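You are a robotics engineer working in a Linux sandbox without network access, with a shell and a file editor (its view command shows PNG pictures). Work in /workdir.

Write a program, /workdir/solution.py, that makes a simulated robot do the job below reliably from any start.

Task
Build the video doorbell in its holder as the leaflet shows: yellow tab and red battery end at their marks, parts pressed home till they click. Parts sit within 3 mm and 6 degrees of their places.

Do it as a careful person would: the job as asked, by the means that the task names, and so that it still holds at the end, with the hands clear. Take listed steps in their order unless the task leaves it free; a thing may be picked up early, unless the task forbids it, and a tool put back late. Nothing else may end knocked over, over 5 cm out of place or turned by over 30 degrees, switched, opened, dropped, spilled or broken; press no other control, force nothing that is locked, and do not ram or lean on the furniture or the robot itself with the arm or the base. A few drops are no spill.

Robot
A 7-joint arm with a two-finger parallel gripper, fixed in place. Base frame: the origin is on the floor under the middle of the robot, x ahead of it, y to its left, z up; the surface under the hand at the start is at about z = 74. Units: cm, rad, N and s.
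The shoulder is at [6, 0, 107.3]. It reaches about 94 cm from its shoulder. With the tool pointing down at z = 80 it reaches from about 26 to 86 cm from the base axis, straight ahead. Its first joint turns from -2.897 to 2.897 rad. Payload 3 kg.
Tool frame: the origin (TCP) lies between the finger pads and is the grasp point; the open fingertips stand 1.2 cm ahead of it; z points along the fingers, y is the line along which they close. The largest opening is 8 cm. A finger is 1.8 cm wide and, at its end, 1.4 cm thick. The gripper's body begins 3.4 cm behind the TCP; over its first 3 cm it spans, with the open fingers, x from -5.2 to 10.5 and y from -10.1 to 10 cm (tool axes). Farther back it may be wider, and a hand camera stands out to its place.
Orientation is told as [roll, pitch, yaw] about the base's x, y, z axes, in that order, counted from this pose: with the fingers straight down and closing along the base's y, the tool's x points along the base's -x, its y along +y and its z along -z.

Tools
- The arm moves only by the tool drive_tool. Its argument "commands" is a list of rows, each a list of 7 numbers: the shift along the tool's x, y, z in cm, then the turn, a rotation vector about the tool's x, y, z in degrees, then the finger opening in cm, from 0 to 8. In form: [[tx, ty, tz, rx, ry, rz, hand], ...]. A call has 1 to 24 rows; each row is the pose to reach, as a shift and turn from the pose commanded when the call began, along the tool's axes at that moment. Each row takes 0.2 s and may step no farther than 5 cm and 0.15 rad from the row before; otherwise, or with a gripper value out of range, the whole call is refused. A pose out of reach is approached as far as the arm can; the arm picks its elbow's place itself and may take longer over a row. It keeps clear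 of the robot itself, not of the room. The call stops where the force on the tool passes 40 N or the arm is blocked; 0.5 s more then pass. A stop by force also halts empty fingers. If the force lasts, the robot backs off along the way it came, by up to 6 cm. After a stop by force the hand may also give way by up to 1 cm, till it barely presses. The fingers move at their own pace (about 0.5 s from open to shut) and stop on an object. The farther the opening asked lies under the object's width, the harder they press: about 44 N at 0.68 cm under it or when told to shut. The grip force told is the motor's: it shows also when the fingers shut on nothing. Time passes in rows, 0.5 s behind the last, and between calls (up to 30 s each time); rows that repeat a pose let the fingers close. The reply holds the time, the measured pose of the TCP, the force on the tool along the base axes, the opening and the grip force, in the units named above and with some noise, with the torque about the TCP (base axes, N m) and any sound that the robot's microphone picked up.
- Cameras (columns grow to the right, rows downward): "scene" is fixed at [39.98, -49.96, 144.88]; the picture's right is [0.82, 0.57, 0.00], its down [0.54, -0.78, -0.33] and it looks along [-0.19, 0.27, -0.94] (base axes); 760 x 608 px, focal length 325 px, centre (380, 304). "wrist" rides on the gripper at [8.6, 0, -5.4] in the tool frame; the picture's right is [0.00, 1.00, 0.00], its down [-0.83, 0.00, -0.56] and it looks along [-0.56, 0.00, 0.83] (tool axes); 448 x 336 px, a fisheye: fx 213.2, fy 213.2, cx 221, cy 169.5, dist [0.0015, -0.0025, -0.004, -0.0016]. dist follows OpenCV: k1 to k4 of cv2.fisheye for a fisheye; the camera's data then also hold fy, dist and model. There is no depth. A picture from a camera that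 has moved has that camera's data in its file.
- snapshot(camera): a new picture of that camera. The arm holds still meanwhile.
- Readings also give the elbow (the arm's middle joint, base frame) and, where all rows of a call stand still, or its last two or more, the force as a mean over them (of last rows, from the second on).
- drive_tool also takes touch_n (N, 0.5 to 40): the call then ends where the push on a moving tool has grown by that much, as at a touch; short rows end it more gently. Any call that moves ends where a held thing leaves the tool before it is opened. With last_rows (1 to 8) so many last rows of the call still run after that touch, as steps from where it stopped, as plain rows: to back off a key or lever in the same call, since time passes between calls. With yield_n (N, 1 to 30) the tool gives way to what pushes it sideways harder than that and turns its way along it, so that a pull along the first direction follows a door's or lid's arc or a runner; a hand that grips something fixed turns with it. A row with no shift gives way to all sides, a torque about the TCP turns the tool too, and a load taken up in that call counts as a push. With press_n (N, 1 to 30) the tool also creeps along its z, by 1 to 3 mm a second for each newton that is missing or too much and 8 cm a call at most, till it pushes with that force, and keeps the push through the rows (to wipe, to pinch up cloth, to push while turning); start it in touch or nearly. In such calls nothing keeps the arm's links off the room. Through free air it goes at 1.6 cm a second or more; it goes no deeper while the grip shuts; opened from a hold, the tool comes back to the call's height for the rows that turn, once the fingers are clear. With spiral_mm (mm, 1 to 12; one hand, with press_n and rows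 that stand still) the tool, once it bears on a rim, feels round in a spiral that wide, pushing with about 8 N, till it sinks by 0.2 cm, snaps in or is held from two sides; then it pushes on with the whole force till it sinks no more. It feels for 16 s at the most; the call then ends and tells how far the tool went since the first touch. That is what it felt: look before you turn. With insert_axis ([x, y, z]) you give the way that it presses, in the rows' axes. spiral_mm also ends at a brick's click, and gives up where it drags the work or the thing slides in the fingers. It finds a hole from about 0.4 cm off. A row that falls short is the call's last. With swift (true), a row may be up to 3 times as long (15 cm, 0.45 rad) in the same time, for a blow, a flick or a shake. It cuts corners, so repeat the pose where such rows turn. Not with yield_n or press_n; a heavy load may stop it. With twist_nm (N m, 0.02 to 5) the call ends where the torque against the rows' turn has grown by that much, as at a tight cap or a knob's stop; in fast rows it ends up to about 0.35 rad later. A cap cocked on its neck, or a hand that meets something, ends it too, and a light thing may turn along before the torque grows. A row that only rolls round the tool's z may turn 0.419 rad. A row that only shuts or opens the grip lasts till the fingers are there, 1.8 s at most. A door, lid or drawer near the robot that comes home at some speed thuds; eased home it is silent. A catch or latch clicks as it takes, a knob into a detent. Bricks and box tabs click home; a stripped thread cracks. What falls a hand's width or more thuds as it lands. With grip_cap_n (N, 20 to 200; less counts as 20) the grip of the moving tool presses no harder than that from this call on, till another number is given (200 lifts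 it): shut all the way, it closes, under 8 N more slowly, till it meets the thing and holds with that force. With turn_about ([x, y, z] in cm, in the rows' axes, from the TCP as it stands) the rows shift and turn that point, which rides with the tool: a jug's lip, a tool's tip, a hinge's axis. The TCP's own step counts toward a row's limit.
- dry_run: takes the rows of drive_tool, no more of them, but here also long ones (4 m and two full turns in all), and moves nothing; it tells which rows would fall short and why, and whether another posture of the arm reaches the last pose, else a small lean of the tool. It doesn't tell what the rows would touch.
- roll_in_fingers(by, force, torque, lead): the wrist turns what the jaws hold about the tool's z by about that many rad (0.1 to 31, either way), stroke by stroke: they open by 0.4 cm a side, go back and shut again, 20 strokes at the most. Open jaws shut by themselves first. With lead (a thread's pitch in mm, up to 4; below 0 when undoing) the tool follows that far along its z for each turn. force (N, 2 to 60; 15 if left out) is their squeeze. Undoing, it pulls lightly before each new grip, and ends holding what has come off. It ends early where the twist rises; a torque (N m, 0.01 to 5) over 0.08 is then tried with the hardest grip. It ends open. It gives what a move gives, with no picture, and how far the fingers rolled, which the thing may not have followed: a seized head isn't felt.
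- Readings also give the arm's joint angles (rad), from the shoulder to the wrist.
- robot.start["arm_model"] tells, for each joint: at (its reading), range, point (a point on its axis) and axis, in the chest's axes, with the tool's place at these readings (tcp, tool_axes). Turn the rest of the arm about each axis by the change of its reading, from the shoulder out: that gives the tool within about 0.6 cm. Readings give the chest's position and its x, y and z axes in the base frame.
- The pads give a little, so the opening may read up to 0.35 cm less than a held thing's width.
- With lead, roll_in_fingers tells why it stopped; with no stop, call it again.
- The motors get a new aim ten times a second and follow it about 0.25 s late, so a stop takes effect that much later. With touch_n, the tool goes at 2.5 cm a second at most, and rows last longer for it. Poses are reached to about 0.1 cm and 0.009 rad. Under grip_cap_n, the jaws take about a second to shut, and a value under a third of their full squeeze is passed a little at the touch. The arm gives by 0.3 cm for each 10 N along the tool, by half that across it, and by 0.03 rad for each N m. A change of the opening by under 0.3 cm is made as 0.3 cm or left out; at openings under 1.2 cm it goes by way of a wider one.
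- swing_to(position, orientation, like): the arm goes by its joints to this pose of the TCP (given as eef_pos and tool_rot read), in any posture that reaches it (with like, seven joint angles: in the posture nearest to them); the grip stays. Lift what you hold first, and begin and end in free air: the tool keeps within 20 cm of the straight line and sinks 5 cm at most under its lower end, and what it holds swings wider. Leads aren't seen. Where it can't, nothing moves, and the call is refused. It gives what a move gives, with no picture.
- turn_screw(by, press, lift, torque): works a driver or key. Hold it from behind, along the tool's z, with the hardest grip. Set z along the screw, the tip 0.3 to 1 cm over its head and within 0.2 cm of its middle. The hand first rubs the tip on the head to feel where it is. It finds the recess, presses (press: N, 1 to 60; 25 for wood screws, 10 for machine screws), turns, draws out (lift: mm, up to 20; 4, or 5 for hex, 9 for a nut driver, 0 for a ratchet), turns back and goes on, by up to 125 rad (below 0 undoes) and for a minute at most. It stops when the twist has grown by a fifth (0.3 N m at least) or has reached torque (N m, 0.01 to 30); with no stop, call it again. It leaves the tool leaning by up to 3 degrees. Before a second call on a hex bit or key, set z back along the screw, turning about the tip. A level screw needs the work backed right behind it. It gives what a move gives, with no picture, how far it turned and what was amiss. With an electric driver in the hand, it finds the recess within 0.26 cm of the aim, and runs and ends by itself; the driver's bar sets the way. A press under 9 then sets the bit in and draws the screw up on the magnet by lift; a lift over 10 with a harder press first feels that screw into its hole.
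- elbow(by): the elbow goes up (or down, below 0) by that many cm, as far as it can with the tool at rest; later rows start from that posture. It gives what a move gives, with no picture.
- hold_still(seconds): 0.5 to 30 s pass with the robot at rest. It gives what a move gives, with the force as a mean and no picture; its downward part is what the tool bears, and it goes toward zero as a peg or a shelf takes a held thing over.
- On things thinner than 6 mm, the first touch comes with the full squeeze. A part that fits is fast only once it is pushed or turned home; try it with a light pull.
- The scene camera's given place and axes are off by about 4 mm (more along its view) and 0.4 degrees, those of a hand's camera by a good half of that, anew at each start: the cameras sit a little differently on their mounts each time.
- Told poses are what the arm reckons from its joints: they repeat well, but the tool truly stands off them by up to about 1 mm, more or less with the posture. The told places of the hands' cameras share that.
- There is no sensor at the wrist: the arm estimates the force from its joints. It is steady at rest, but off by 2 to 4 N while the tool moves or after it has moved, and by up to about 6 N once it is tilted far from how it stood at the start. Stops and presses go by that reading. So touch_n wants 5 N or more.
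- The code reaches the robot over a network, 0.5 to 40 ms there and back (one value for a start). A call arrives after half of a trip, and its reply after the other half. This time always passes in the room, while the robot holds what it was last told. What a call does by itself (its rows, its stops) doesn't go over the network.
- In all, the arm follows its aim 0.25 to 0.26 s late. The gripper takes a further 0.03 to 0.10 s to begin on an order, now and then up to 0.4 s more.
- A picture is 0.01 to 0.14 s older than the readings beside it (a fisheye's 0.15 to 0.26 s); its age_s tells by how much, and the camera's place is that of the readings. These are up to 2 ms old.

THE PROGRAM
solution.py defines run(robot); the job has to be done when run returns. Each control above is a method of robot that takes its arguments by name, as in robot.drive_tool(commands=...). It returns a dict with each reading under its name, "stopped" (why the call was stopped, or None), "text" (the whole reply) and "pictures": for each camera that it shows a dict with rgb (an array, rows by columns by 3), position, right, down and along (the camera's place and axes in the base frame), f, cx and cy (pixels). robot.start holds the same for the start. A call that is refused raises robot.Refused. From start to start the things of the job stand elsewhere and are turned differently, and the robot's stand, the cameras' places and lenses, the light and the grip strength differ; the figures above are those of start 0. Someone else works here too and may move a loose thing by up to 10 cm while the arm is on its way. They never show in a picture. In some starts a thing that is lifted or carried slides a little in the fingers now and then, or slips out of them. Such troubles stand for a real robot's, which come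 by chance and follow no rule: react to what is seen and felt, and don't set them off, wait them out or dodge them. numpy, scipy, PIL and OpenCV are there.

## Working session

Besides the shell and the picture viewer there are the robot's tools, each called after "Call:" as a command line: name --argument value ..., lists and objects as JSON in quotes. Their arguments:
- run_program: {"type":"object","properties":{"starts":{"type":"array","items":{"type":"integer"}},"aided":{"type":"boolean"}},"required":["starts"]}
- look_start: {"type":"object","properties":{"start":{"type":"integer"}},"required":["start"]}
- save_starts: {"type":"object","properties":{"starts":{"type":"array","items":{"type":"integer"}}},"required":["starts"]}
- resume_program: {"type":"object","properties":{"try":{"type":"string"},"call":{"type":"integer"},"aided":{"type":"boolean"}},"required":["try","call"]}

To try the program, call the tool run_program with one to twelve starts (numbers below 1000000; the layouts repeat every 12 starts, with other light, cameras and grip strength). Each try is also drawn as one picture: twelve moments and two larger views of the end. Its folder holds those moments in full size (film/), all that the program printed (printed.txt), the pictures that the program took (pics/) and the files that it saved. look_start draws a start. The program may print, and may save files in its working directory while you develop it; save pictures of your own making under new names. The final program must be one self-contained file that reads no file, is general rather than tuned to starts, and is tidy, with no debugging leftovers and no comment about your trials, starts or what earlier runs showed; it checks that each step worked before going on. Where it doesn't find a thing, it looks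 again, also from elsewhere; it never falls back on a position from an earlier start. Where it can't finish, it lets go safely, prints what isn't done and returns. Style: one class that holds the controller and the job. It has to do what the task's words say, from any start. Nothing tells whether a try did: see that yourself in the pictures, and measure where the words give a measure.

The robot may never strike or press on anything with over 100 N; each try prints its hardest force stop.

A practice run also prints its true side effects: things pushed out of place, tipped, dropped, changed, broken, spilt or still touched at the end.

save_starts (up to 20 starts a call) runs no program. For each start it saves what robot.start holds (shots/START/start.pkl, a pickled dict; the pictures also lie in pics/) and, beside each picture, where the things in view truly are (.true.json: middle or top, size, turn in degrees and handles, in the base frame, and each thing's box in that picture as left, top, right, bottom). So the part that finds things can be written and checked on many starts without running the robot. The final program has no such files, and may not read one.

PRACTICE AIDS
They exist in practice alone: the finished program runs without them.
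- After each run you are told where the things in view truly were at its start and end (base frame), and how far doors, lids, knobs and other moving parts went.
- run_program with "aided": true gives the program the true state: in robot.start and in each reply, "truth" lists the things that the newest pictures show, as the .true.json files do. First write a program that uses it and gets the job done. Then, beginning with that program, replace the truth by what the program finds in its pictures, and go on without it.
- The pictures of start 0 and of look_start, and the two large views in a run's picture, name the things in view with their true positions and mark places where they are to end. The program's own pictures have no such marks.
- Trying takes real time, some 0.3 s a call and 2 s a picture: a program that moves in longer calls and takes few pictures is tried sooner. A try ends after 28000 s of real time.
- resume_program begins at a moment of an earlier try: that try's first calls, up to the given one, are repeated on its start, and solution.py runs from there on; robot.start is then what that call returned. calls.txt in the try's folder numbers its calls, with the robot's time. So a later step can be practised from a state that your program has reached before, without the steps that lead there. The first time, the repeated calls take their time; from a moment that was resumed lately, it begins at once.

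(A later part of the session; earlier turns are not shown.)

```bash
cd /workdir/src; cat c_vision.py
```

```text
    # ------------------------------------------------------------------ pictures

    def develop(self, picture, tool, opening):
        """A wrist picture with its colours told relative to the table and to the local light."""
        rgb = picture["rgb"].astype(np.float32)
        logs = np.log(cv2.GaussianBlur(rgb, (0, 0), 0.7) + 8)
        tones = np.dstack([logs[..., 1], logs[..., 0] - logs[..., 1], logs[..., 2] - logs[..., 1]])
        if self.mount is None:
            axes = Rotation.from_matrix(np.c_[picture["right"], picture["down"], picture["along"]])
            self.mount = np.linalg.inv(tool) @ frame(picture["position"], axes.as_rotvec())
        view = Record(tool=tool, opening=opening, dist=picture["dist"],
                      focus=np.array([picture["f"], picture["fy"]]), middle=np.array([picture["cx"], picture["cy"]]),
                      rgb=cv2.GaussianBlur(rgb, (0, 0), 0.6))
        view.usable = self.unhidden(view, rgb.shape[:2])
        if self.cast is None:
            self.cast = self.table_cast(tones[view.usable > 0])
        tones[..., 1:] -= self.cast
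        light = tones[..., 0] + 0.12 * (tones[..., 1] > 0.3)
        ground = view.usable * ((np.linalg.norm(tones[..., 1:], axis=2) < 0.06)
                                | (np.linalg.norm(tones[..., 1:] - TRAY_TONE[1:], axis=2) < 0.08))
        level = np.median(light[ground > 0]) if ground.any() else np.median(light)
        for _ in range(2):
            weight = ground * (light > level - 0.35) + np.float32(1e-3) * (ground == 0)
            sums = cv2.resize(np.dstack([weight * np.where(ground, light, level), weight]).astype(np.float32),
                              None, fx=0.25, fy=0.25, interpolation=cv2.INTER_AREA)
            sums = cv2.resize(cv2.GaussianBlur(sums, (0, 0), 6), light.shape[::-1])
            level = sums[..., 0] / sums[..., 1]
        tones[..., 0] -= level
        view.tones = tones
        return view

    @staticmethod
    def table_cast(tones):
        """The commonest hue among those that a khaki table can have."""
        counts, reds, blues = np.histogram2d(tones[:, 1], tones[:, 2], (np.arange(-0.1, 0.25, 0.01),
                                                                        np.arange(-0.4, -0.06, 0.01)))
        i, j = np.unravel_index(cv2.GaussianBlur(counts, (0, 0), 1.5).argmax(), counts.shape)
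        near = np.linalg.norm(tones[:, 1:] - [reds[i], blues[j]], axis=1) < 0.05
        return np.median(tones[near, 1:], axis=0)

    def unhidden(self, view, size):
        """1 where the picture shows the room, 0 on the gripper and outside the fisheye's circle."""
        mask = np.zeros(size, np.uint8)
        cv2.circle(mask, tuple(int(x) for x in view.middle), int(1.07 * view.focus[0]), 1, -1)
        for sign in (-1, 1):
            for sections in (FINGER[:2], FINGER[1:3], FINGER[2:]):
                corners = [(sx * x, sign * (view.opening / 2 + y), z) for z, x, *ys in sections
                           for y in ys for sx in (-1, 1)]
                pixels = self.project(view, carry(view.tool, corners)).astype(np.int32)
                cv2.fillConvexPoly(mask, cv2.convexHull(pixels), 0)
        edge = self.project(view, carry(view.tool, [(3.3, y, -3.3) for y in np.linspace(-12, 12, 13)]))
        cv2.fillPoly(mask, [np.r_[edge, [[size[1], size[0]], [0, size[0]]]].astype(np.int32)], 0)
        return mask.astype(np.float32)

    def eye(self, view):
        return (view.tool @ self.mount)[:3, 3]

    def project(self, view, points, mount=None):
        """The pixels at which points of the base frame appear."""
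        camera = view.tool @ (self.mount if mount is None else mount)
        local = (points - camera[:3, 3]) @ camera[:3, :3]
        off_axis = np.maximum(np.hypot(local[..., 0], local[..., 1]), 1e-9)
        angle = np.arctan2(off_axis, local[..., 2])
        radius = angle * np.polyval([*view.dist[::-1], 1], np.minimum(angle, 1.3) ** 2)
        return view.middle + view.focus * local[..., :2] * (radius / off_axis)[..., None]

    @staticmethod
    def sample(image, pixels, interpolation=cv2.INTER_LINEAR):
        return cv2.remap(image, pixels.astype(np.float32), None, interpolation)

    def grid(self, view, middle, reach, scale):
        """The pixels of a level square grid with `scale` cells a cm; its rows follow y."""
        ticks = np.arange(-int(reach * scale), int(reach * scale) + 1) / scale
        return self.project(view, middle + np.dstack(np.meshgrid(ticks, ticks, [0.0])))

    @staticmethod
    def classify(tones):
        """The share of each colour in each of some tones."""
        weights = SPREADS ** -2
        distances = tones ** 2 @ weights.T - 2 * tones @ (MEANS * weights).T + (MEANS ** 2 * weights).sum(1)
        shares = (1 + distances / 6) ** -4.5 / SPREADS.prod(1) ** 0.5
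        return np.float32(shares / shares.sum(2, keepdims=True))

    def colours(self, view, middle, reach, scale):
        """The share of each colour in the cells of a grid, 0 where they are hidden."""
        pixels = self.grid(view, middle, reach, scale)
        return self.classify(self.sample(view.tones, pixels)) * self.sample(view.usable, pixels)[..., None]

    # ------------------------------------------------------------------ shapes in pictures

    @staticmethod
    def flatten(points, eye, middle, cells, scale):
        """Where points fall on a level grid around `middle`, seen from `eye`."""
        stretch = (eye[2] - middle[2]) / np.maximum(eye[2] - points[..., 2:], 1.0)
        return (eye[:2] + (points[..., :2] - eye[:2]) * stretch - middle[:2]) * scale + cells

    def paint(self, shape, pose, eye, middle, reach, scale):
        """The surface labels that a thing in this pose casts on a grid."""
        cells = int(reach * scale)
        labels = np.zeros((2 * cells + 1, 2 * cells + 1), np.uint8)
        local_eye = carry(np.linalg.inv(pose), eye)

        def fill(outline, label):
            cv2.fillConvexPoly(labels, np.int32(outline * 16), label, shift=4)

        def rims(part):
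            return self.flatten(carry(pose, part.rims), eye, middle, cells, scale).astype(np.float32)

        def nearness(part):
            return -abs(local_eye[2] - part.heights[0]), -np.hypot(*(local_eye[:2] - part.at))

        for part in sorted(shape, key=nearness):
            low, high = rims(part)
            beneath = labels.copy() if part.hole else None
            fill(cv2.convexHull(np.r_[low, high]), part.side)
            if part.side == MIRROR and pose[2, 2] < 0.7:
                skyward = np.tile(part.normals @ pose[2, :3] > 0.5, 2)
                fill(cv2.convexHull(np.r_[low, high][skyward]) if skyward.any() else low, part.top)
            elif local_eye[2] > part.heights[1]:
                fill(high, part.top)
            if part.hole and not part.heights[0] < local_eye[2] < part.heights[1]:
                low, high = (cv2.convexHull(rim) for rim in rims(part.hole))
                area, floor = cv2.intersectConvexConvex(low, high)
                if area > 1:
                    gap = cv2.fillConvexPoly(np.zeros_like(labels), np.int32(floor * 16), 1, shift=4)
                    np.copyto(labels, beneath, where=gap > 0)
        width = 2 * int(np.ceil(0.35 * scale)) + 1
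        grown = cv2.dilate(np.uint8(labels > 0), cv2.getStructuringElement(cv2.MORPH_ELLIPSE, (width, width)))
        labels[(grown > 0) & (labels == 0)] = AROUND
        return labels

    @staticmethod
    def span(shape):
        """The middle of a shape in its own frame, and the reach of a grid that holds its picture."""
        points = np.vstack([part.rims.reshape(-1, 3) for part in shape])
        height = points[:, 2].max()
        return np.array([0, 0, height / 2]), 1.08 * np.hypot(points[:, 0], points[:, 1]).max() + 0.8 * height + 0.4

    def match(self, shape, views, poses, slack, scale, tilting=False, first=AROUND):
        """The pose, shifted level by up to `slack`, that the colours favour, and how well it agrees (up to 1).

        Only the surfaces from the label `first` on have a say.
        """
        core, reach = self.span(shape)
        middle = carry(poses[0], core)
        margin = int(slack * scale)
        wide = (int(reach * scale) + margin + 0.5) / scale
        shares = [self.colours(view, middle, wide, scale) for view in views]
        votes = [np.ascontiguousarray((share @ VOTES).transpose(2, 0, 1)) for share in shares]

        def rate(pose):
            total, masks = np.zeros((2 * margin + 1, 2 * margin + 1), np.float32), []
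            for view, vote in zip(views, votes):
                labels = self.paint(shape, pose, self.eye(view), middle, reach, scale)
                masks.append(labels >= SOLID)
                for label in np.flatnonzero(np.bincount(labels.ravel())[first:]) + first:
                    total += cv2.matchTemplate(vote[label], np.float32(labels == label), cv2.TM_CCORR)
            _, score, _, cell = cv2.minMaxLoc(total)
            return score, pose, cell, masks

        best = max(map(rate, poses), key=lambda rated: rated[0])
        radius = reach - 1.6 * core[2]
        for step in (0.6, 0.3, 0.15) if tilting else ():
            for _ in range(4):
                pose, angle = best[1], min(step / radius, step / 2)
                changes = [frame((0, 0, sign * step)) @ pose for sign in (-1, 1)]
                changes += [pose @ frame(core, turn) @ frame(-core) for turn in angle * np.r_[np.eye(3), -np.eye(3)]]
                best = max([best, *map(rate, changes)], key=lambda rated: rated[0])
                if best[1] is pose:
                    break
        score, pose, (i, j), masks = best
        seen = sum(share[j:j + len(mask), i:i + len(mask)][mask].sum() for share, mask in zip(shares, masks))
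        whole = np.mean([mask.sum() for mask in masks])
        return Record(pose=frame(((i - margin) / scale, (j - margin) / scale, 0)) @ pose,
                      agreement=score / max(seen, 0.6 * whole, scale ** 2 * len(views) * (first == AROUND) * 1.5, 1))

    def borders(self, shape, pose, view):
        """Points and tangents (own frame) of the colour borders that a view should show, and the colour steps."""
        eye = self.eye(view)
        local_eye = carry(np.linalg.inv(pose), eye)
        points, tangents, owners = [], [], []
        for part, sign in [(part, 1) for part in shape] + [(part.hole, -1) for part in shape if part.hole]:
            facing = sign * ((local_eye - part.rims[0]) * part.normals).sum(1) > 0
            along = np.cross([0, 0, 1.0], part.normals)
            tall = np.ptp(part.heights) > 0.1
            pieces = [(part.rims[0], along, (facing & tall) | (local_eye[2] < part.heights[0])),
                      (part.rims[1], along, facing | (local_eye[2] > part.heights[1]))]
            if np.ptp(part.heights) > 0.5 and sign > 0:
                pieces += [(part.rims[0] + share * (part.rims[1] - part.rims[0]), 0 * along + [0, 0, 1],
                            facing != np.roll(facing, 1)) for share in (0.2, 0.4, 0.6, 0.8)]
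            for rim, tangent, visible in pieces:
                points.append(rim[visible])
                tangents.append(tangent[visible])
                owners.append(np.tile([part.side, part.top], (visible.sum(), 1)))
        points, tangents, owners = np.vstack(points), np.vstack(tangents), np.vstack(owners)

        core, reach = self.span(shape)
        middle, scale = carry(pose, core), min(24, 210 / reach)
        labels = self.paint(shape, pose, eye, middle, reach, scale)
        cells, ahead = (self.flatten(carry(pose, x), eye, middle, len(labels) // 2, scale)
                        for x in (points, points + 0.01 * tangents))
        across = unit(ahead - cells)[:, ::-1] * [1, -1]
        sides = np.stack([self.sample(labels, (cells + sign * 1.8 * across)[None], cv2.INTER_NEAREST)[0]
                          for sign in (1, -1)], axis=1)
        keep = ((sides[:, 0] != sides[:, 1]) & (sides.max(1) >= SOLID) & (sides != VAGUE).all(1)
                & (sides[:, :, None] == owners[:, None]).any((1, 2)))

        pixels = self.grid(view, middle, reach, scale / 3)
        labels = cv2.resize(labels, pixels.shape[:2], interpolation=cv2.INTER_NEAREST_EXACT)
        rgb, usable = self.sample(view.rgb, pixels), self.sample(view.usable, pixels) > 0.99
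        tints = np.full((len(LABELS), 3), np.nan)
        for label in np.unique(labels[usable & (labels >= SOLID)]):
            tints[label] = np.median(rgb[usable & (labels == label)], axis=0)
        return points[keep], tangents[keep], tints[sides[keep]]

    def trace(self, shape, pose, view, radius):
        """Finds a shape's borders within `radius` pixels: own points, pixels found, normals and weights."""
        points, tangents, tints = self.borders(shape, pose, view)
        pixels = self.project(view, carry(pose, points))
        along = unit(self.project(view, carry(pose, points + 0.01 * tangents)) - pixels)
        normals = along[:, ::-1] * [1, -1]
        steps = np.arange(-radius - 1.5, radius + 1.6, 0.5)
        lines = pixels[:, None] + steps[:, None] * normals[:, None]
        shown = self.sample(view.usable, lines).min(1) > 0.99 if len(points) else []
        if not np.any(shown):
            return np.zeros((0, 3)), np.zeros((0, 2)), np.zeros((0, 2)), np.zeros(0)
        points, pixels, along, normals, lines, tints = (
            values[shown] for values in (points, pixels, along, normals, lines, tints))
        profiles = np.mean([self.sample(view.rgb, lines + side * along[:, None], cv2.INTER_CUBIC)
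                            for side in (-1, 0, 1)], axis=0)
        tints = np.where(np.isnan(tints), profiles[:, [0, -1]], tints)
        change = tints[:, 1] - tints[:, 0]
        slopes = np.einsum("nsc,nc->ns", profiles[:, 2:] - profiles[:, :-2], unit(change))
        inner = slopes[:, 1:-1]
        highest = (inner >= slopes[:, 2:]) & (inner >= slopes[:, :-2])
        peaks = inner * highest * np.exp(-0.5 * (steps[2:-2] / radius) ** 2)
        rows, k = np.arange(len(points)), peaks.argmax(1)
        before, top, after = slopes[rows, k], slopes[rows, k + 1], slopes[rows, k + 2]
        offsets = steps[k + 2] + 0.25 * np.clip((before - after) / np.minimum(before - 2 * top + after, -1e-6), -1, 1)
        weights = (peaks.max(1) > 0) * np.clip((top - 1.5) / 10, 0, 1)
        return points, pixels + offsets[:, None] * normals, normals, weights

    def refine(self, shape, views, pose, spread, radii=(3, 2, 1.5, 1.5), calibrate=False):
        """Fits a pose, and if asked the camera's mount, to the borders in the views.

        `spread` tells how far the given pose may be off along and about its own axes.
        Returns the pose and the share of the borders that were found where it puts them.
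        """
        spread = np.r_[spread, [0.3] * 3 + [0.01] * 3] if calibrate else np.array(spread)
        state, mount = np.zeros(len(spread)), self.mount

        def unpack(x):
            return pose @ frame(x[:3], x[3:6]), mount @ frame(x[6:9], x[9:]) if calibrate else mount

        def misses(x):
            trial, trial_mount = unpack(x)
            return np.concatenate([((self.project(view, carry(trial, points), trial_mount) - found) * normals).sum(1)
                                   for view, (points, found, normals, _) in zip(views, traces)])

        for radius in radii:
            traces = [self.trace(shape, unpack(state)[0], view, radius) for view in views]
            trust = np.concatenate([trace[3] for trace in traces])
            miss = misses(state)
            slope = np.column_stack([(misses(state + 1e-4 * axis) - miss) / 1e-4 for axis in np.eye(len(state))])
            for _ in range(4):
                weights = trust / (1 + (miss / (0.3 * radius)) ** 2)
                step = np.linalg.solve(slope.T * weights @ slope + np.diag(spread ** -2.0),
                                       -slope.T @ (weights * miss) - state / spread ** 2)
                state, miss = state + step, miss + slope @ step
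            self.mount = unpack(state)[1]
        return unpack(state)[0], np.sum((trust > 0) & (np.abs(miss) < 1)) / max(len(miss), 10)

    @staticmethod
    def strokes(view):
        """The direction and strength of the edges in a view, whichever side of them is the brighter."""
        slopes = cv2.Sobel(view.rgb, cv2.CV_32F, 1, 0) + 1j * cv2.Sobel(view.rgb, cv2.CV_32F, 0, 1)
        strokes = (slopes ** 2 / (np.abs(slopes) + 20) ** 1.5).sum(2)
        return np.float32(np.dstack([strokes.real, strokes.imag]))

    def steadiness(self, points, before, after):
        """1 if what filled the hull of these points stays put from one view to the other, less if it shifts."""
        outline = cv2.convexHull(np.int32(self.project(before, points)))
        hull = cv2.fillConvexPoly(np.zeros_like(before.usable), outline, 1)
        mask = cv2.dilate(hull, np.ones((5, 5))) * cv2.erode(before.usable, np.ones((5, 5)))
        pattern = (self.strokes(before) * mask[..., None])[14:-14, 14:-14]
        scores = cv2.matchTemplate(self.strokes(after), pattern, cv2.TM_CCORR)
        return scores[13:16, 13:16].max() / max(scores.max(), 1e-6)

    # ------------------------------------------------------------------ finding things

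    def sharpness(self, view, points):
        """How well a view shows these places of the table: best from close by and from straight above."""
        rays = self.eye(view) - points
        return rays[..., 2] ** 4 / (rays ** 2).sum(-1) ** 3

    def mosaic(self, views, middle, reach, scale=3):
        """The colours around a place, each cell mainly from the view that shows it best."""
        middle = np.array([middle[0], middle[1], TABLE_Z + 1.5])
        ticks = np.arange(-int(reach * scale), int(reach * scale) + 1) / scale
        places = middle + np.dstack(np.meshgrid(ticks, ticks, [0.0]))
        total = sum(self.colours(view, middle, reach, scale) * self.sharpness(view, places)[..., None] ** 3
                    for view in views)
        shares = np.float32(total / np.maximum(total.sum(2, keepdims=True), 1e-30))
        bare = shares[..., np.isin(HUES, ("ground", "tray", "blend")) & (MEANS[:, 0] > -0.5)].sum(2)
        bare = cv2.erode(np.uint8(bare > 0.5), np.ones((3, 3)))
        shares = {hue: shares[..., HUES == hue].sum(2) for hue in HUES}
        table = np.zeros_like(bare)
        if bare.any():
            outline = max(cv2.findContours(bare, cv2.RETR_EXTERNAL, cv2.CHAIN_APPROX_SIMPLE)[0], key=cv2.contourArea)
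            cv2.fillConvexPoly(table, cv2.convexHull(outline), 1)
        table = cv2.erode(table, np.ones((2 * scale + 1, 2 * scale + 1))) > 0
        table &= (distance_out(places) > NEAREST) & (distance_out(places) < FARTHEST)
        if "holder" in self.poses:
            table &= np.linalg.norm(places - self.poses["holder"][:3, 3], axis=2) < WORK_RADIUS
        return Record(views=views, places=places, scale=scale, shares=shares, table=table)

    def spots(self, name, mosaic, toppled=False):
        """The places where a thing's colour gathers on the bare table, the likeliest first."""
        hues = {LOOKS[name][0], *(("dark", "pale") if toppled else ())}
        size = max(np.prod(part.half) for part in SHAPES[name]) ** 0.5 * mosaic.scale
        gathered = cv2.GaussianBlur(sum(mosaic.shares[hue] for hue in hues), (0, 0), 0.8 * size)
        ground = cv2.GaussianBlur(mosaic.shares["ground"] + mosaic.shares["tray"], (0, 0), 1.3 * size + 3)
        highest = cv2.dilate(gathered, np.ones((4 * mosaic.scale + 1, 4 * mosaic.scale + 1)))
        peaks = (gathered == highest) & (gathered > 0.03) & mosaic.table
        return mosaic.places[peaks][np.argsort(-(gathered * ground)[peaks])]

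    def best_views(self, views, place, count):
        """The views that show a place best."""
        patch = place + np.dstack(np.meshgrid([-1.5, 0, 1.5], [-1.5, 0, 1.5], [0.0]))
        worth = [self.sharpness(view, place) * self.sample(view.usable, self.project(view, patch)).mean() ** 4
                 for view in views]
        return [views[k] for k in np.argsort(worth)[::-1][:count] if worth[k] >= 0.1 * max(worth)]

    def without(self, views, names):
        """The same views with these things blanked out."""
        copies = []
        for view in views:
            usable = view.usable.copy()
            for name in set(names) & set(self.poses):
                for part in SHAPES[name]:
                    for rim in np.linspace(*part.rims, 4):
                        points = np.maximum(carry(self.poses[name], rim), (-np.inf, -np.inf, TABLE_Z))
                        pixels = np.int32(self.project(view, points))
                        cv2.fillPoly(usable, [pixels], 0)
                        cv2.polylines(usable, [pixels], True, 0, 4)
            copies.append(Record(**{**vars(view), "usable": usable}))
        return copies

    def changes(self, name, view, before):
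        """A view in which the holder and its parts pass for bare table, except where they have a part's colours.

        Such colours are kept where they are new, and count for nothing where they are not.
        """
        now, then, near = np.log(view.rgb + 8), np.log(before.rgb + 8), np.ones((5, 5))
        now -= np.median((now - then)[view.usable > 0], axis=0)
        changed = np.uint8(np.maximum(now - cv2.dilate(then, near), cv2.erode(then, near) - now).max(2) > 0.18)
        changed = cv2.morphologyEx(cv2.medianBlur(changed, 3), cv2.MORPH_CLOSE, np.ones((7, 7)))
        hues = VOTES[:, [label for part in SHAPES[name] for label in (part.side, part.top)]].max(1) > 0.5
        own, old = self.classify(view.tones) @ hues > 0.3, cv2.dilate(changed, np.ones((3, 3))) == 0
        work = self.without([view], ["holder", "shell", *(set(PARTS) - set(self.loose))])[0].usable < view.usable
        tones = view.tones.copy()
        tones[work & ~own], tones[work & own & old] = MEANS[0], MEANS[HUES == "blend"]
        return Record(**{**vars(view), "tones": tones})

    def recognise(self, name, views, place, posture=(0, 0, 0), tilting=False, aloft=False):
        """The best match of a thing near a place, lying in a posture on the table, in a tray or, `aloft`, higher."""
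        shape, posture = SHAPES[name], frame(turn=posture)
        core, reach = self.span(shape)
        full = LOOKS[name][1] if abs(posture[2, 2]) > 0.99 else 2 * np.pi
        height = -carry(posture, self.corners(name) - core)[:, 2].min()
        levels = np.arange(0.8, 4.2, 0.8) if aloft else (0, TRAY_FLOOR) if reach < 6 else (TRAY_FLOOR * (reach < 11),)
        poses = [frame((place[0], place[1], TABLE_Z + level + height), yaw * UP) @ posture @ frame(-core)
                 for level in levels for yaw in np.linspace(0, full, max(1, int(full * reach)), endpoint=False)]
        return self.match(shape, views, poses, 0.5 + 0.35 * reach + 1.5 * aloft, min(10, 36 / reach), tilting)

    def middle(self, name, pose=None):
        return carry(self.poses[name] if pose is None else pose, self.span(SHAPES[name])[0])

    def sightings(self, name, mosaic, count):
        """A thing's level fits at the likeliest spots of a mosaic, the best first, with scores of up to 2."""
        found = []
        for place in self.spots(name, mosaic)[:count]:
            views = self.best_views(mosaic.views, place, 2)
            match = self.recognise(name, views, place)
            if match.agreement > -0.3:
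                spread = (1, 1, 0.3, 0.003, 0.003, 0.1)
                pose, support = self.refine(SHAPES[name], views, match.pose, spread, (4, 2, 1.5))
                found.append(Record(name=name, pose=pose, score=match.agreement + support))
        return sorted(found, key=lambda sighting: -sighting.score)

    def note_furniture(self, views):
        """Notes where the trays and the leaflet stand around the holder."""
        holder = self.poses["holder"]
        self.trays = []
        for tray in self.sightings("tray", self.mosaic(views, holder[:3, 3], 55, 2), 4):
            if tray.score > 1 and all(np.linalg.norm((tray.pose - other)[:3, 3]) > 15 for other in self.trays):
                self.trays.append(tray.pose)
        if holder[:3, 1] @ (holder[:3, 3] - SHOULDER) < 0:
            holder = holder @ frame(turn=np.pi * UP)
        shape, foot, slope = SHAPES["leaflet foot"], holder @ frame((0, 18, 0.3)), frame(turn=(LEAFLET_SLOPE, 0, 0))
        poses = [foot @ frame(turn=yaw * UP) @ slope for yaw in np.arange(-0.4, 0.41, 0.03)]
        match = self.match(shape, views[1:4], poses, 18, 2)
        if match.agreement > 0.2:
            fits = [self.refine(shape, views, match.pose @ frame((side, 0, 0)), (1, 0.5, 0.5, 0.003, 0.03, 0.03),
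                                (6, 4, 3, 2)) for side in (-3, -1.5, 0, 1.5, 3)]
            self.poses["leaflet"] = max(fits, key=lambda fit: fit[1])[0]

    def note_parts(self, views, middle, reach, least):
        """Notes the loose parts around a place, each at the spot that suits it best, and returns their names."""
        noted = []
        for group in (["board", "cover"], [name for name in PARTS if name not in ("board", "cover")]):
            group = [name for name in group if name in self.loose]
            known = [name for name in self.poses if name not in self.loose or name in noted]
            mosaic = self.mosaic(self.without(views, known), middle, reach)
            found = [sighting for name in group for sighting in self.sightings(name, mosaic, 10 if reach > 20 else 4)]
            for sighting in sorted(found, key=lambda sighting: -sighting.score):
                name, place = sighting.name, self.middle(sighting.name, sighting.pose)
                if (sighting.score > least and name not in noted
                        and all(np.linalg.norm(self.middle(other) - place) > 2 for other in noted)):
                    noted.append(name)
                    self.poses[name] = sighting.pose
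        return noted

    def wrong_way_up(self, name, views, pose):
        """Whether the end faces in sight are patterned where they should be plain, or the other way round."""
        wrong = []
        for view, end in product(views, (0, 1) if name in PATTERNED else ()):
            patch = lattice((-0.5, 0.5), (-0.5, 0.5), [SHAPES[name][-1].heights[end]] * 2, step=0.07)
            pixels = self.project(view, carry(pose, patch))[None]
            facing = unit(self.eye(view) - pose[:3, 3]) @ pose[:3, 2] * (2 * end - 1)
            if facing > 0.35 and self.sample(view.usable, pixels).min() > 0.99:
                contrast = np.log(self.sample(view.rgb[..., 0], pixels) + 8).std()
                wrong.append((contrast > 0.1) != (end == PATTERNED[name]))
        return 2 * sum(wrong) > len(wrong)

    def sunk(self, name, pose):
        """How deep a part in this pose would lie in the parts that are fitted."""
        points = carry(pose, self.corners(name))
        return max([0, *(-self.distance(SHAPES[other], carry(np.linalg.inv(self.seat(other)), points)).min() - 0.15
                         for other in PARTS if other not in self.loose)])

    def fit(self, name, views, pose, level):
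        """A part's pose fitted from a rough one, with a score of about 2 at the most.

        A `level` part keeps a face parallel to the table.
        """
        shape, freedom = SHAPES[name], np.full(3, 0.2)
        if level:
            axis, core = np.abs(pose[2, :3]).argmax(), self.middle(name, pose)
            turn = np.cross(pose[:3, axis] * np.sign(pose[2, axis]), UP)
            pose = frame(core, unit(turn) * np.arcsin(np.linalg.norm(turn))) @ frame(-core) @ pose
            freedom[np.arange(3) != axis] = 0.003
        pose, support = self.refine(shape, views, pose, (0.5, 0.5, 0.5, *freedom), (4, 3, 2, 1.5, 1.5))
        agreement = self.match(shape, views, [pose], 0, min(16, 100 / self.span(shape)[1])).agreement
        lowest = min(pose[2, 3], carry(pose, self.corners(name))[:, 2].min()) - TABLE_Z
        rests = level and np.abs(lowest - np.array([0, TRAY_FLOOR, TRAY_RIM])).min() < 0.22
        score = support + agreement + 0.2 * rests - 0.5 * self.wrong_way_up(name, views, pose) - self.sunk(name, pose)
        return Record(pose=pose, level=rests, score=score + 0.08 * pose[:3, 2] @ self.upward.get(name, UP))

    def measure(self, name, views, place, aloft=False):
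        """The best fit of a part near a place, whether it stands, leans or has toppled."""
        fits = []
        if aloft:
            perched = self.match(SHAPES[name], views, [frame(0.3 * UP) @ self.seat(name)], 4, 8)
            fits.append(self.fit(name, views, perched.pose, level=False))
        for posture in POSTURES[:POSTURE_COUNTS.get(name)]:
            for level in (True, False):
                match = self.recognise(name, views, place, posture, not level, aloft)
                fits.append(self.fit(name, views, match.pose, level))
            if np.abs(fits[-1].pose[2, :3]).max() > 0.995:
                fits.append(self.fit(name, views, fits[-1].pose, level=True))
            best = max(fits, key=lambda fit: fit.score)
            if best.score > 1.7 and tilt(best.pose) < 0.1:
                break
        best.views, best.aloft = views, aloft
        return best
```

```bash
cd /workdir/src; cat d_search.py e_job.py; cat ../dev/build.py
```

```text
    # ------------------------------------------------------------------ looking around

    def look(self, goal=None):
        if goal is not None:
            self.travel(goal)
            if abs(self.reading["joint angles"][2]) > 0.6:
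                self.reading = self.robot.elbow(by=10)
        picture = self.robot.snapshot(camera="wrist")["pictures"]["wrist"]
        return self.develop(picture, self.measured(), self.reading["opening"])

    def find_holder(self):
        """Turns the camera on the spot till it sees the holder."""
        place = self.tool[:3, 3].copy()
        for turn in (None, 0, 0.8, -0.8, 1.6, -1.6):
            self.cast = None
            view = self.look(None if turn is None else tool_pose(place, azimuth(place) + turn))
            found = self.sightings("holder", self.mosaic([view], place, 75, 2), 4)
            if found and found[0].score > 0.65:
                self.poses["holder"] = found[0].pose
                return
        raise RuntimeError("the holder is not in sight")

    def survey(self, stagger=0.0):
        """Views of the whole work place, from two arcs around the robot."""
        holder = self.poses["holder"][:3, 3]
        away = distance_out(holder)
        views = []
        for radius, arcs in ((away - 21, (-37, -18, 0, 18, 37)), (min(away, 68), (43, 22, 0, -22, -43))):
            for arc in arcs:
                angle = azimuth(holder) + (arc - stagger * np.sign(arc)) / radius
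                place = SHOULDER + max(BERTH, radius - stagger / 2) * heading(angle)
                views.append(self.look(tool_pose((*place[:2], TABLE_Z + 22), angle)))
        return views

    def circle_holder(self, extra):
        """Views of the holder from all four sides, taken `extra` cm higher than usual."""
        holder = self.poses["holder"]
        outward = azimuth(holder[:3, 3])
        outward += wrap(2 * (np.arctan2(holder[1, 1], holder[0, 1]) - outward)) / 2
        stands = ((-1, 8, 0), (-1, 15, 3), (0, 15, 2), (0, 7, 0), (1, 8, 0), (1, 15, 3), (2, 9, 0))
        views = []
        for quarter, height, ahead in stands:
            yaw = outward + quarter * np.pi / 2
            views.append(self.look(tool_pose(holder[:3, 3] + (height + extra) * UP + ahead * heading(yaw), yaw)))
        return views

    def calibrate(self):
        """Measures the holder's exact pose together with the camera's true place on the hand."""
        shape, holder = SHAPES["holder"], self.poses["holder"].copy()
        for extra in (0, 1.5, 3):
            views = self.circle_holder(extra)
            seen = np.concatenate([self.match(shape, [view], [holder], 2, 8).pose[:2, 3] for view in views])
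            terms = np.vstack([np.c_[np.eye(2), -view.tool[:2, :2]] for view in views])
            holder[:2, 3], shift = np.linalg.lstsq(terms, seen, rcond=None)[0].reshape(2, 2)
            self.mount = frame((*shift, 0)) @ self.mount
            holder, support = self.refine(shape, views, holder, (1, 1, 0.003, 0.003, 0.003, 0.1),
                                          (6, 4, 3, 2, 1.5, 1.5), calibrate=True)
            if support > 0.75:
                break
        if support < 0.5:
            raise RuntimeError("the holder could not be measured")
        pins = self.match(shape[-2:], views, [holder, holder @ frame(turn=np.pi * UP)], 0, 20)
        self.poses["holder"] = self.poses["shell"] = pins.pose

    def take_stock(self):
        """Finds the holder and all that lies around it."""
        self.find_holder()
        holder = self.poses["holder"][:3, 3]
        outward = azimuth(holder)
        self.cast = None
        view = self.look(tool_pose(holder + 24 * UP - 5 * heading(outward), outward))
        found = self.sightings("holder", self.mosaic([view], holder, 25), 2)
        if not found or found[0].score < 1:
            raise RuntimeError("the holder is not in sight")
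        self.poses["holder"] = frame((*found[0].pose[:2, 3], TABLE_Z)) @ frame(-found[0].pose[:3, 3]) @ found[0].pose
        views = self.survey()
        self.note_furniture(views)
        self.calibrate()
        self.note_furniture(views)
        self.note_parts(views, holder, 55, 0.7)
        self.work_views = self.look_at(holder, 5)

    def viewpoint(self, place, side):
        """A pose that shows a place from close by and from one side."""
        outward, holder = azimuth(place), self.poses["holder"][:3, 3]
        aside = (place - holder) @ heading(azimuth(holder) + np.pi / 2)
        side = np.clip(aside + side, -SIDEWAYS, SIDEWAYS) - aside
        for back in range(20):
            pose = tool_pose((*place[:2], TABLE_Z + 10.5 + back / 2), outward)
            ahead = max(2 - back, BERTH - distance_out(place))
            pose[:3, 3] += ahead * heading(outward) + side * heading(outward + np.pi / 2)
            if self.strain(pose) < 0.7 and self.clearance([pose], 8) > 1:
                break
        return pose

    def look_at(self, place, spread):
        """Two views of a place, from the nearer side first."""
        self.hand = 8.0
        nearer = np.sign(azimuth(self.tool[:3, 3]) - azimuth(place)) or 1
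        return [self.look(self.viewpoint(place, side * nearer)) for side in (spread, -spread)]

    @staticmethod
    def best_of(fits, least=0.0):
        """The best of some fits, made one by one till one is convincing, or None if none will do."""
        best = None
        for fit in filter(None, fits):
            if fit.score > (best.score if best else least):
                best = fit
            if fit.score > CONVINCING:
                break
        return best

    def unclaimed(self, name, spots):
        """The spots at which no other part is known to lie."""
        places = [self.middle(other) for other in self.loose if other != name and other in self.poses]
        return [spot for spot in spots if all(np.linalg.norm((spot - place)[:2]) > 1.5 for place in places)]

    def inspect(self, name, place):
        """Looks for a part on the table around a place, and again from over it if it lies off to one side."""
        for _ in range(3):
            views = self.look_at(place, 6)
            noted = self.note_parts(views, place, 14, 1.0)
            others = [other for other in self.poses if other != name and (other in noted or other not in self.loose)]
            views = self.without(views, others)
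            spots = self.unclaimed(name, self.spots(name, self.mosaic(views, place, 14), toppled=True))
            spots = [self.middle(name)] if name in noted else spots[:3] + self.unclaimed(name, [place])
            found = self.best_of((self.measure(name, views, spot) for spot in spots), PLAUSIBLE)
            if not found:
                return None
            found.others, seen_at = others, self.middle(name, found.pose)
            if np.linalg.norm((seen_at - place)[:2]) < 3:
                return found
            place = seen_at
        return None

    def inspect_work(self, name):
        """Looks for a part that lies on the holder, by what has changed there."""
        self.hand = 8.0
        views = self.without([self.changes(name, self.look(before.tool), before) for before in self.work_views],
                             {"leaflet", *self.loose} - {name})
        spots = self.spots(name, self.mosaic(views, self.poses["holder"][:3, 3], 14), toppled=True)
        over = self.distance(SHAPES["holder"], carry(np.linalg.inv(self.poses["holder"]), spots) * (1, 1, 0)) < 1
        spots = self.unclaimed(name, spots[over])[:2]
        return self.best_of((self.measure(name, views, spot, aloft=True) for spot in spots), 0.75)

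    def search(self, name):
        """Surveys the work place anew and follows up what may be the part."""
        self.poses.pop(name, None)
        views, holder = self.survey(self.random.uniform(0, 8)), self.poses["holder"][:3, 3]
        self.note_furniture(views)
        noted = self.note_parts(views, holder, 55, 0.7)
        leads = [self.middle(name)] if name in noted else []
        claimed = [other for other in self.poses if other != name and (other in noted or other not in self.loose)]
        mosaic = self.mosaic(self.without(views, claimed), holder, 55)
        leads += self.unclaimed(name, self.spots(name, mosaic, toppled=True))[:4]
        return self.best_of(self.inspect(name, place) for place in leads)

    def locate(self, name):
        """Finds a part: where it was last seen, else on the holder, else anywhere."""
        found = self.inspect(name, self.middle(name)) if name in self.poses else None
        if not found or found.score < CONVINCING:
            found = self.best_of([found, self.inspect_work(name)])
        if not found or found.score < (CONVINCING if self.tries > 2 else PLAUSIBLE):
            found = self.best_of([found, self.search(name)])
        if not found:
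            raise RuntimeError(f"the {name} is not in sight")
        self.poses[name] = found.pose
        return found

    # ------------------------------------------------------------------ taking and setting down

    def grasp(self, name, number, flip, departures):
        """A way to take a part as it lies, with a cost for all but the room around it."""
        hold, part = PARTS[name].grips[number], self.poses[name]
        turn, pitch, twist, roll, along, aside, off, shallower, wider = departures
        if hold.across is not None:
            axes = hold.across
        elif LOOKS[name][1]:
            axes, twist = frame(turn=turn * UP), 0
        else:
            part, axes, twist = part @ frame(turn=turn * UP), Y, 0
        pads = part @ frame(hold.at) @ axes @ frame(turn=flip * UP) @ frame((along * hold.leeway, 0, 0))
        hand = frame(turn=(0, pitch, 0)) @ TOOL_DOWN @ frame((aside, 0, hold.depth * (1 - abs(shallower)) - FINGERTIP))
        tool = pads @ frame((0, off, 0), (roll, 0, twist)) @ hand
        direct = number == 0 and not np.any(departures[1:-1])
        lean, strain = np.pi - tilt(tool), max(self.strain(tool), self.strain(tool @ frame((0, 0, -HOVER))))
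        askew = 16 if hold.across is Z else 2 * abs(pitch) + 6 * max(0, abs(pitch) - 0.8)
        cost = (3 * (not direct) + 0.3 * number + COSTS @ np.abs(departures) + askew + lean + 1.5 * strain
                + 30 * (max(0, lean - 0.85) + max(0, strain - 0.9))
                + 0.1 * abs(self.yaw_and_lean(tool)[0] - azimuth(tool[:3, 3]) - 0.4))
        return Record(name=name, kind=(number, flip), departures=departures, direct=direct, cost=cost, strain=strain,
                      tool=tool, pose=np.linalg.inv(pads @ hand) @ part, width=hold.width, twist=twist,
                      opening=hold.width + 1.1 + 2 * wider + 1.5 * abs(twist))

    def ranked(self, grasps):
        """Grasps by their whole cost, which counts the room that they leave on the way in."""
        openings = [grasp.opening for grasp in grasps]
        rooms = [self.rooms([grasp.tool @ frame((0, 0, -back)) for grasp in grasps], openings) for back in (0, 1.2)]
        for grasp, room in zip(grasps, np.min(rooms, axis=0)):
            grasp.room = room
            grasp.cost += 10 * max(0, 0.3 - room) + 30 * max(0, 0.12 - room)
        return sorted(grasps, key=lambda grasp: grasp.cost)

    def plan_grasp(self, name):
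        """The grasp with which the part goes in. Without room for that, it searches for one to move the part."""
        toppled = 0.6 < tilt(self.poses[name]) < 2.5
        kinds = [(number, flip) for number, hold in enumerate(PARTS[name].grips) for flip in (0, np.pi)
                 if toppled or hold.across is not Z]
        turns = np.arange(24) * np.pi / 12 if PARTS[name].grips[0].across is None else [0]
        best = self.ranked([self.grasp(name, *kind, np.r_[turn, np.zeros(len(RANGES) - 2), wider])
                            for kind in kinds[:2] for turn in turns for wider in (0, -0.25)])[:1]
        if best[0].cost > 3:
            for kind in kinds:
                tries = self.random.uniform(-RANGES, RANGES, (2500, len(RANGES)))
                tries[:, 2:] *= self.random.random((len(tries), len(RANGES) - 2))
                elite = sorted((self.grasp(name, *kind, row) for row in tries), key=lambda grasp: grasp.cost)
                elite = self.ranked(elite[:600])[:20]
                for step in 0.5 * 0.75 ** np.arange(8):
                    tries = np.repeat([grasp.departures for grasp in elite], 12, axis=0)
                    tries += step * np.minimum(RANGES, 0.6) * self.random.normal(size=tries.shape)
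                    offspring = self.ranked([self.grasp(name, *kind, row) for row in np.clip(tries, -RANGES, RANGES)])
                    elite = sorted(elite + offspring, key=lambda grasp: grasp.cost)[:20]
                best.append(elite[0])
        best = min(best, key=lambda grasp: grasp.cost)
        if best.room < -0.1 or best.strain > 1.2:
            self.snags.clear()
            raise RuntimeError(f"there is no room to take the {name}")
        return best

    def doubt(self, sign):
        """Ends an attempt on a sign of trouble in the pictures, unless the same sign ended the attempt before."""
        repeated, self.setback = sign == self.setback, None
        if not repeated:
            raise RuntimeError(sign)

    def approach(self, name):
        """Finds a part and brings the open fingers over it. Returns the grasp, trued by a last look."""
        found = self.locate(name)
        views, fit = found.views, found
        for _ in range(3):
            grasp, planned = self.plan_grasp(name), self.poses[name]
            self.hand = grasp.opening
            view = self.look(grasp.tool @ frame((0, 0, -HOVER)))
            if found.aloft:
                grasp.direct = False
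                break
            views = [*views, *self.without([view], found.others)]
            fit = self.fit(name, views, planned, fit.level)
            if self.refine(SHAPES[name], [view], fit.pose, np.full(6, 1e-3), (2,))[1] < 0.35:
                self.doubt(f"the {name} is not where it was")
            rival = self.measure(name, views, self.middle(name, fit.pose)) if fit.score < 1.7 else fit
            if rival.score < fit.score + 0.05:
                self.poses[name], grasp.tool = fit.pose, fit.pose @ np.linalg.inv(planned) @ grasp.tool
                break
            self.poses[name], fit = rival.pose, rival
        return grasp

    def pick(self, name):
        """Finds a part, takes it and lifts it."""
        self.tries += 1
        grasp = self.approach(name)
        slack = 0.28 if grasp.direct else 0.6
        if not (self.move(grasp.tool @ frame((0, 0, -2.2)), 2.2) and self.feel(grasp.tool, 0.45, 7, slack)):
            self.snags += [self.measured() @ frame((0, side * (grasp.opening / 2 + 0.7), FINGERTIP)) @ TOOL_DOWN
                           for side in (-1, 1)]
            raise RuntimeError(f"a finger met something beside the {name}")
        self.hand = 0.0
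        self.stay(7, grip_cap_n=20 if name == "seal" else 45)
        opening, play = self.reading["opening"], 0.3 + 2 * abs(grasp.twist)
        if not max(0.15, grasp.width - play if grasp.direct else 0.4 * grasp.width) < opening < grasp.width + play:
            raise RuntimeError(f"the fingers did not close on the {name} as planned")
        miss = (np.linalg.inv(grasp.tool) @ self.measured())[:3, 3]
        grasp.pose, grasp.width, grasp.view = frame(-miss * (1, 0, 1)) @ grasp.pose, opening, self.look()
        self.held, self.upward[name], self.tries = grasp, UP, 0
        del self.poses[name]
        self.snags.clear()
        self.lift()

    def lift(self):
        """Raises the hand, with what it holds, clear of the things on the table."""
        points = carry(self.tool, FINGER_POINTS)
        if self.held:
            points = np.r_[points, carry(self.tool @ self.held.pose, self.corners(self.held.name))]
        distance = TABLE_Z + CARRY_HEIGHT - points[:, 2].min()
        if distance > 0:
            self.rise(distance)

    def has_slid(self):
        """Whether the held part has moved in the fingers since they closed on it."""
        held = self.held
        return self.steadiness(carry(held.view.tool @ held.pose, self.corners(held.name)), held.view, self.look()) < 0.7

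    def release(self):
        name, self.hand = self.held.name, self.held.opening
        self.poses[name], self.held = self.measured() @ self.held.pose, None
        self.upward[name] = self.poses[name][:3, 2]
        self.stay(4)
        self.move(self.tool @ frame((0, 0, -2.5)), 1.3)
        self.lift()

    def resting_pose(self):
        """Where the tool heads to leave the held part on a free spot before the holder, as upright as may be.

        A part that is upside down may be let go just over the table, where the hand can lean farther.
        """
        name, holder = self.held.name, self.poses["holder"][:3, 3]
        outward = azimuth(holder)
        spots = carry(frame(holder, outward * UP), lattice((-21, -9), (-24, 24), (0.5, 0.5), step=1.5))
        room = self.room_at(spots, self.span(SHAPES[name])[1] + 4) + self.random.uniform(0, 0.2, len(spots))
        spot = spots[np.argmax(room - 0.05 * np.linalg.norm(spots - holder, axis=1))]
        turn, lean = self.yaw_and_lean(np.linalg.inv(self.held.pose))
        askew, options = np.linalg.norm(lean), []
        for leaning, yaw, fall in product(np.linspace(min(askew, 1.1), 0, 12), outward + np.arange(-3, 6) * np.pi / 6,
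                                          range(4 if askew > 2.1 else 1)):
            tool = tool_pose(spot, yaw, leaning * carry(frame(turn=(yaw - turn) * UP), unit(lean)))
            corners = carry(tool @ self.held.pose, self.corners(name))
            tool[:3, 3] += (*(spot - corners.mean(0))[:2], TABLE_Z + 0.25 + fall - corners[:, 2].min())
            if self.strain(tool) < 0.5 and self.clearance([tool], self.held.opening) > 0.2:
                effort = abs(yaw - self.yaw_and_lean(self.tool)[0]) + fall
                goal = tool if fall else frame(-0.9 * UP) @ tool
                options.append((0.05 * effort - leaning * self.random.uniform(1, 1.1), goal))
        return min(options, key=lambda option: option[0])[1] if options else tool_pose(spot + UP, outward)

    def put_down(self):
        """Sets the held part down gently; where it meets something above the table, it tries elsewhere."""
        for _ in range(3):
            goal = self.resting_pose()
            self.lift()
            self.travel(frame((CARRY_HEIGHT + 0.9) * UP) @ goal)
            self.move(frame(3.9 * UP) @ goal, 2.5)
            if self.feel(goal, 0.3, 5, 1.6):
                break
            self.snags.append(frame((*goal[:2, 3], TABLE_Z + 1)))
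        self.release()

    # ------------------------------------------------------------------ fitting

    def seat(self, name):
        return self.poses["holder"] @ frame(PARTS[name].seat)

    def height(self):
        """How high the held part's underside is over the table."""
        return (self.measured() @ self.held.pose)[2, 3] - self.poses["holder"][2, 3]

    def insert(self):
        """Brings the held part to its seat, feels for the way in and presses it home."""
        name = self.held.name
        part = PARTS[name]
        seats = [self.seat(name) @ frame(turn=turn * UP) for turn in ((0,) if LOOKS[name][1] else (0, np.pi))]
        seat = min(seats, key=lambda seat: abs(self.yaw_and_lean(seat @ np.linalg.inv(self.held.pose))[0]
                                               - azimuth(seat[:3, 3]) - np.pi / 4))
        push = -UP - BENDING * heading(azimuth(seat[:3, 3]))

        def tool_at(height):
            return frame((height - part.seat[2]) * UP) @ seat @ np.linalg.inv(self.held.pose)

        self.travel(tool_at(CARRY_HEIGHT + 0.3))
        if self.has_slid():
            self.doubt(f"the {name} slid in the fingers")
        self.clicked = False
        for _ in range(2):
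            for gap in (1.4, 1.0):
                self.move(tool_at(part.rim + gap), 1.0)
            unloaded = self.reading["force"][2]
            self.feel(tool_at(part.seat[2] - 0.5), 0.2, 6, part.rim - part.seat[2] + 0.7)
            if self.height() > part.lodged and not self.clicked:
                self.stay(3, press_n=10, spiral_mm=4)
            astray = np.linalg.norm((self.measured() @ self.held.pose - seat)[:2, 3]) > 0.35
            if part.clicks and not self.clicked and not astray and self.height() < part.lodged + 0.25:
                self.stay(12, press_n=28, insert_axis=(unit(push) @ self.tool[:3, :3]).tolist())
            lodged = self.height() < part.lodged
            self.move(frame(-push * max(self.reading["force"][2] - unloaded - 4, 0) / STIFFNESS) @ self.tool)
            if self.clicked if part.clicks else lodged:
                return
            self.rise(part.rim + 1.4 - self.height(), 0.5)
        raise RuntimeError(f"the {name} did not go home")

    def sits(self, name, views):
        """Whether the views show a part in its seat."""
        shape, seat = SHAPES[name], self.seat(name)
        pose = self.refine(shape, views, seat, (0.2, 0.2, 0.2, 0.05, 0.05, 0.05))[0]
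        agreement = self.match(shape, views, [pose], 0, min(16, 100 / self.span(shape)[1]), first=SOLID).agreement
        return agreement > 0.35 and np.linalg.norm((pose - seat)[:3, 3]) < 0.4 and tilt(pose) < 0.13

    def review(self, name):
        """Makes sure that a part just fitted sits in its place; in doubt it looks again from elsewhere."""
        place = self.seat(name)[:3, 3]
        views = self.look_at(place, 5)
        if PARTS[name].clicks and not self.clicked:
            raise RuntimeError(f"the {name} came loose")
        sideways = (tool_pose((*place[:2], TABLE_Z + 10), azimuth(place) + turn) for turn in (np.pi / 2, -np.pi / 2))
        if not (self.sits(name, views) or self.sits(name, [self.look(stand) for stand in sideways])):
            raise RuntimeError(f"the {name} does not sit in its place")
        self.poses[name], self.work_views = self.seat(name), views

    def install(self, name):
        """Fits one part. After a setback it is set down, sought anew and taken again."""
        for _ in range(20):
            try:
                if self.held:
                    self.put_down()
                self.pick(name)
                if self.held.direct:
                    self.insert()
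                    self.release()
                    self.review(name)
                    self.loose.remove(name)
                    return
            except (RuntimeError, self.robot.Refused) as setback:
                print(f"Setback: {setback}.")
                self.setback = str(setback)
                self.back_off()
        raise RuntimeError(f"the {name} would not go in")

    def back_off(self):
        """Frees empty fingers from what is around them and raises them."""
        if not self.held:
            self.hand = min(8.0, self.reading["opening"] + 0.8)
            self.stay(3)
            self.move(self.tool @ frame((0, 0, -2.5)), 1.3)
            self.lift()

    def build(self):
        try:
            self.take_stock()
            for name in PARTS:
                self.install(name)
            print("The doorbell is built.")
        except (RuntimeError, self.robot.Refused) as trouble:
            print(f"Stopped: {trouble}. Not fitted: {', '.join(self.loose)}.")
        for _ in range(3):
            with suppress(RuntimeError, self.robot.Refused):
                if self.held:
                    self.put_down()
        with suppress(RuntimeError, self.robot.Refused):
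            self.rise(max(0.0, TABLE_Z + 20 - self.tool[2, 3]), 4.0)


def run(robot):
    Doorbell(robot).build()
import glob,sys
s=''.join(open(f).read() for f in sorted(glob.glob('/workdir/src/[a-e]_*.py')))
for t in sys.argv[1:]: s+=open('/workdir/dev/'+t+'.py').read()
compile(s,'s','exec'); open('/workdir/solution.py','w').write(s); print(len(s.splitlines()),'lines')
```

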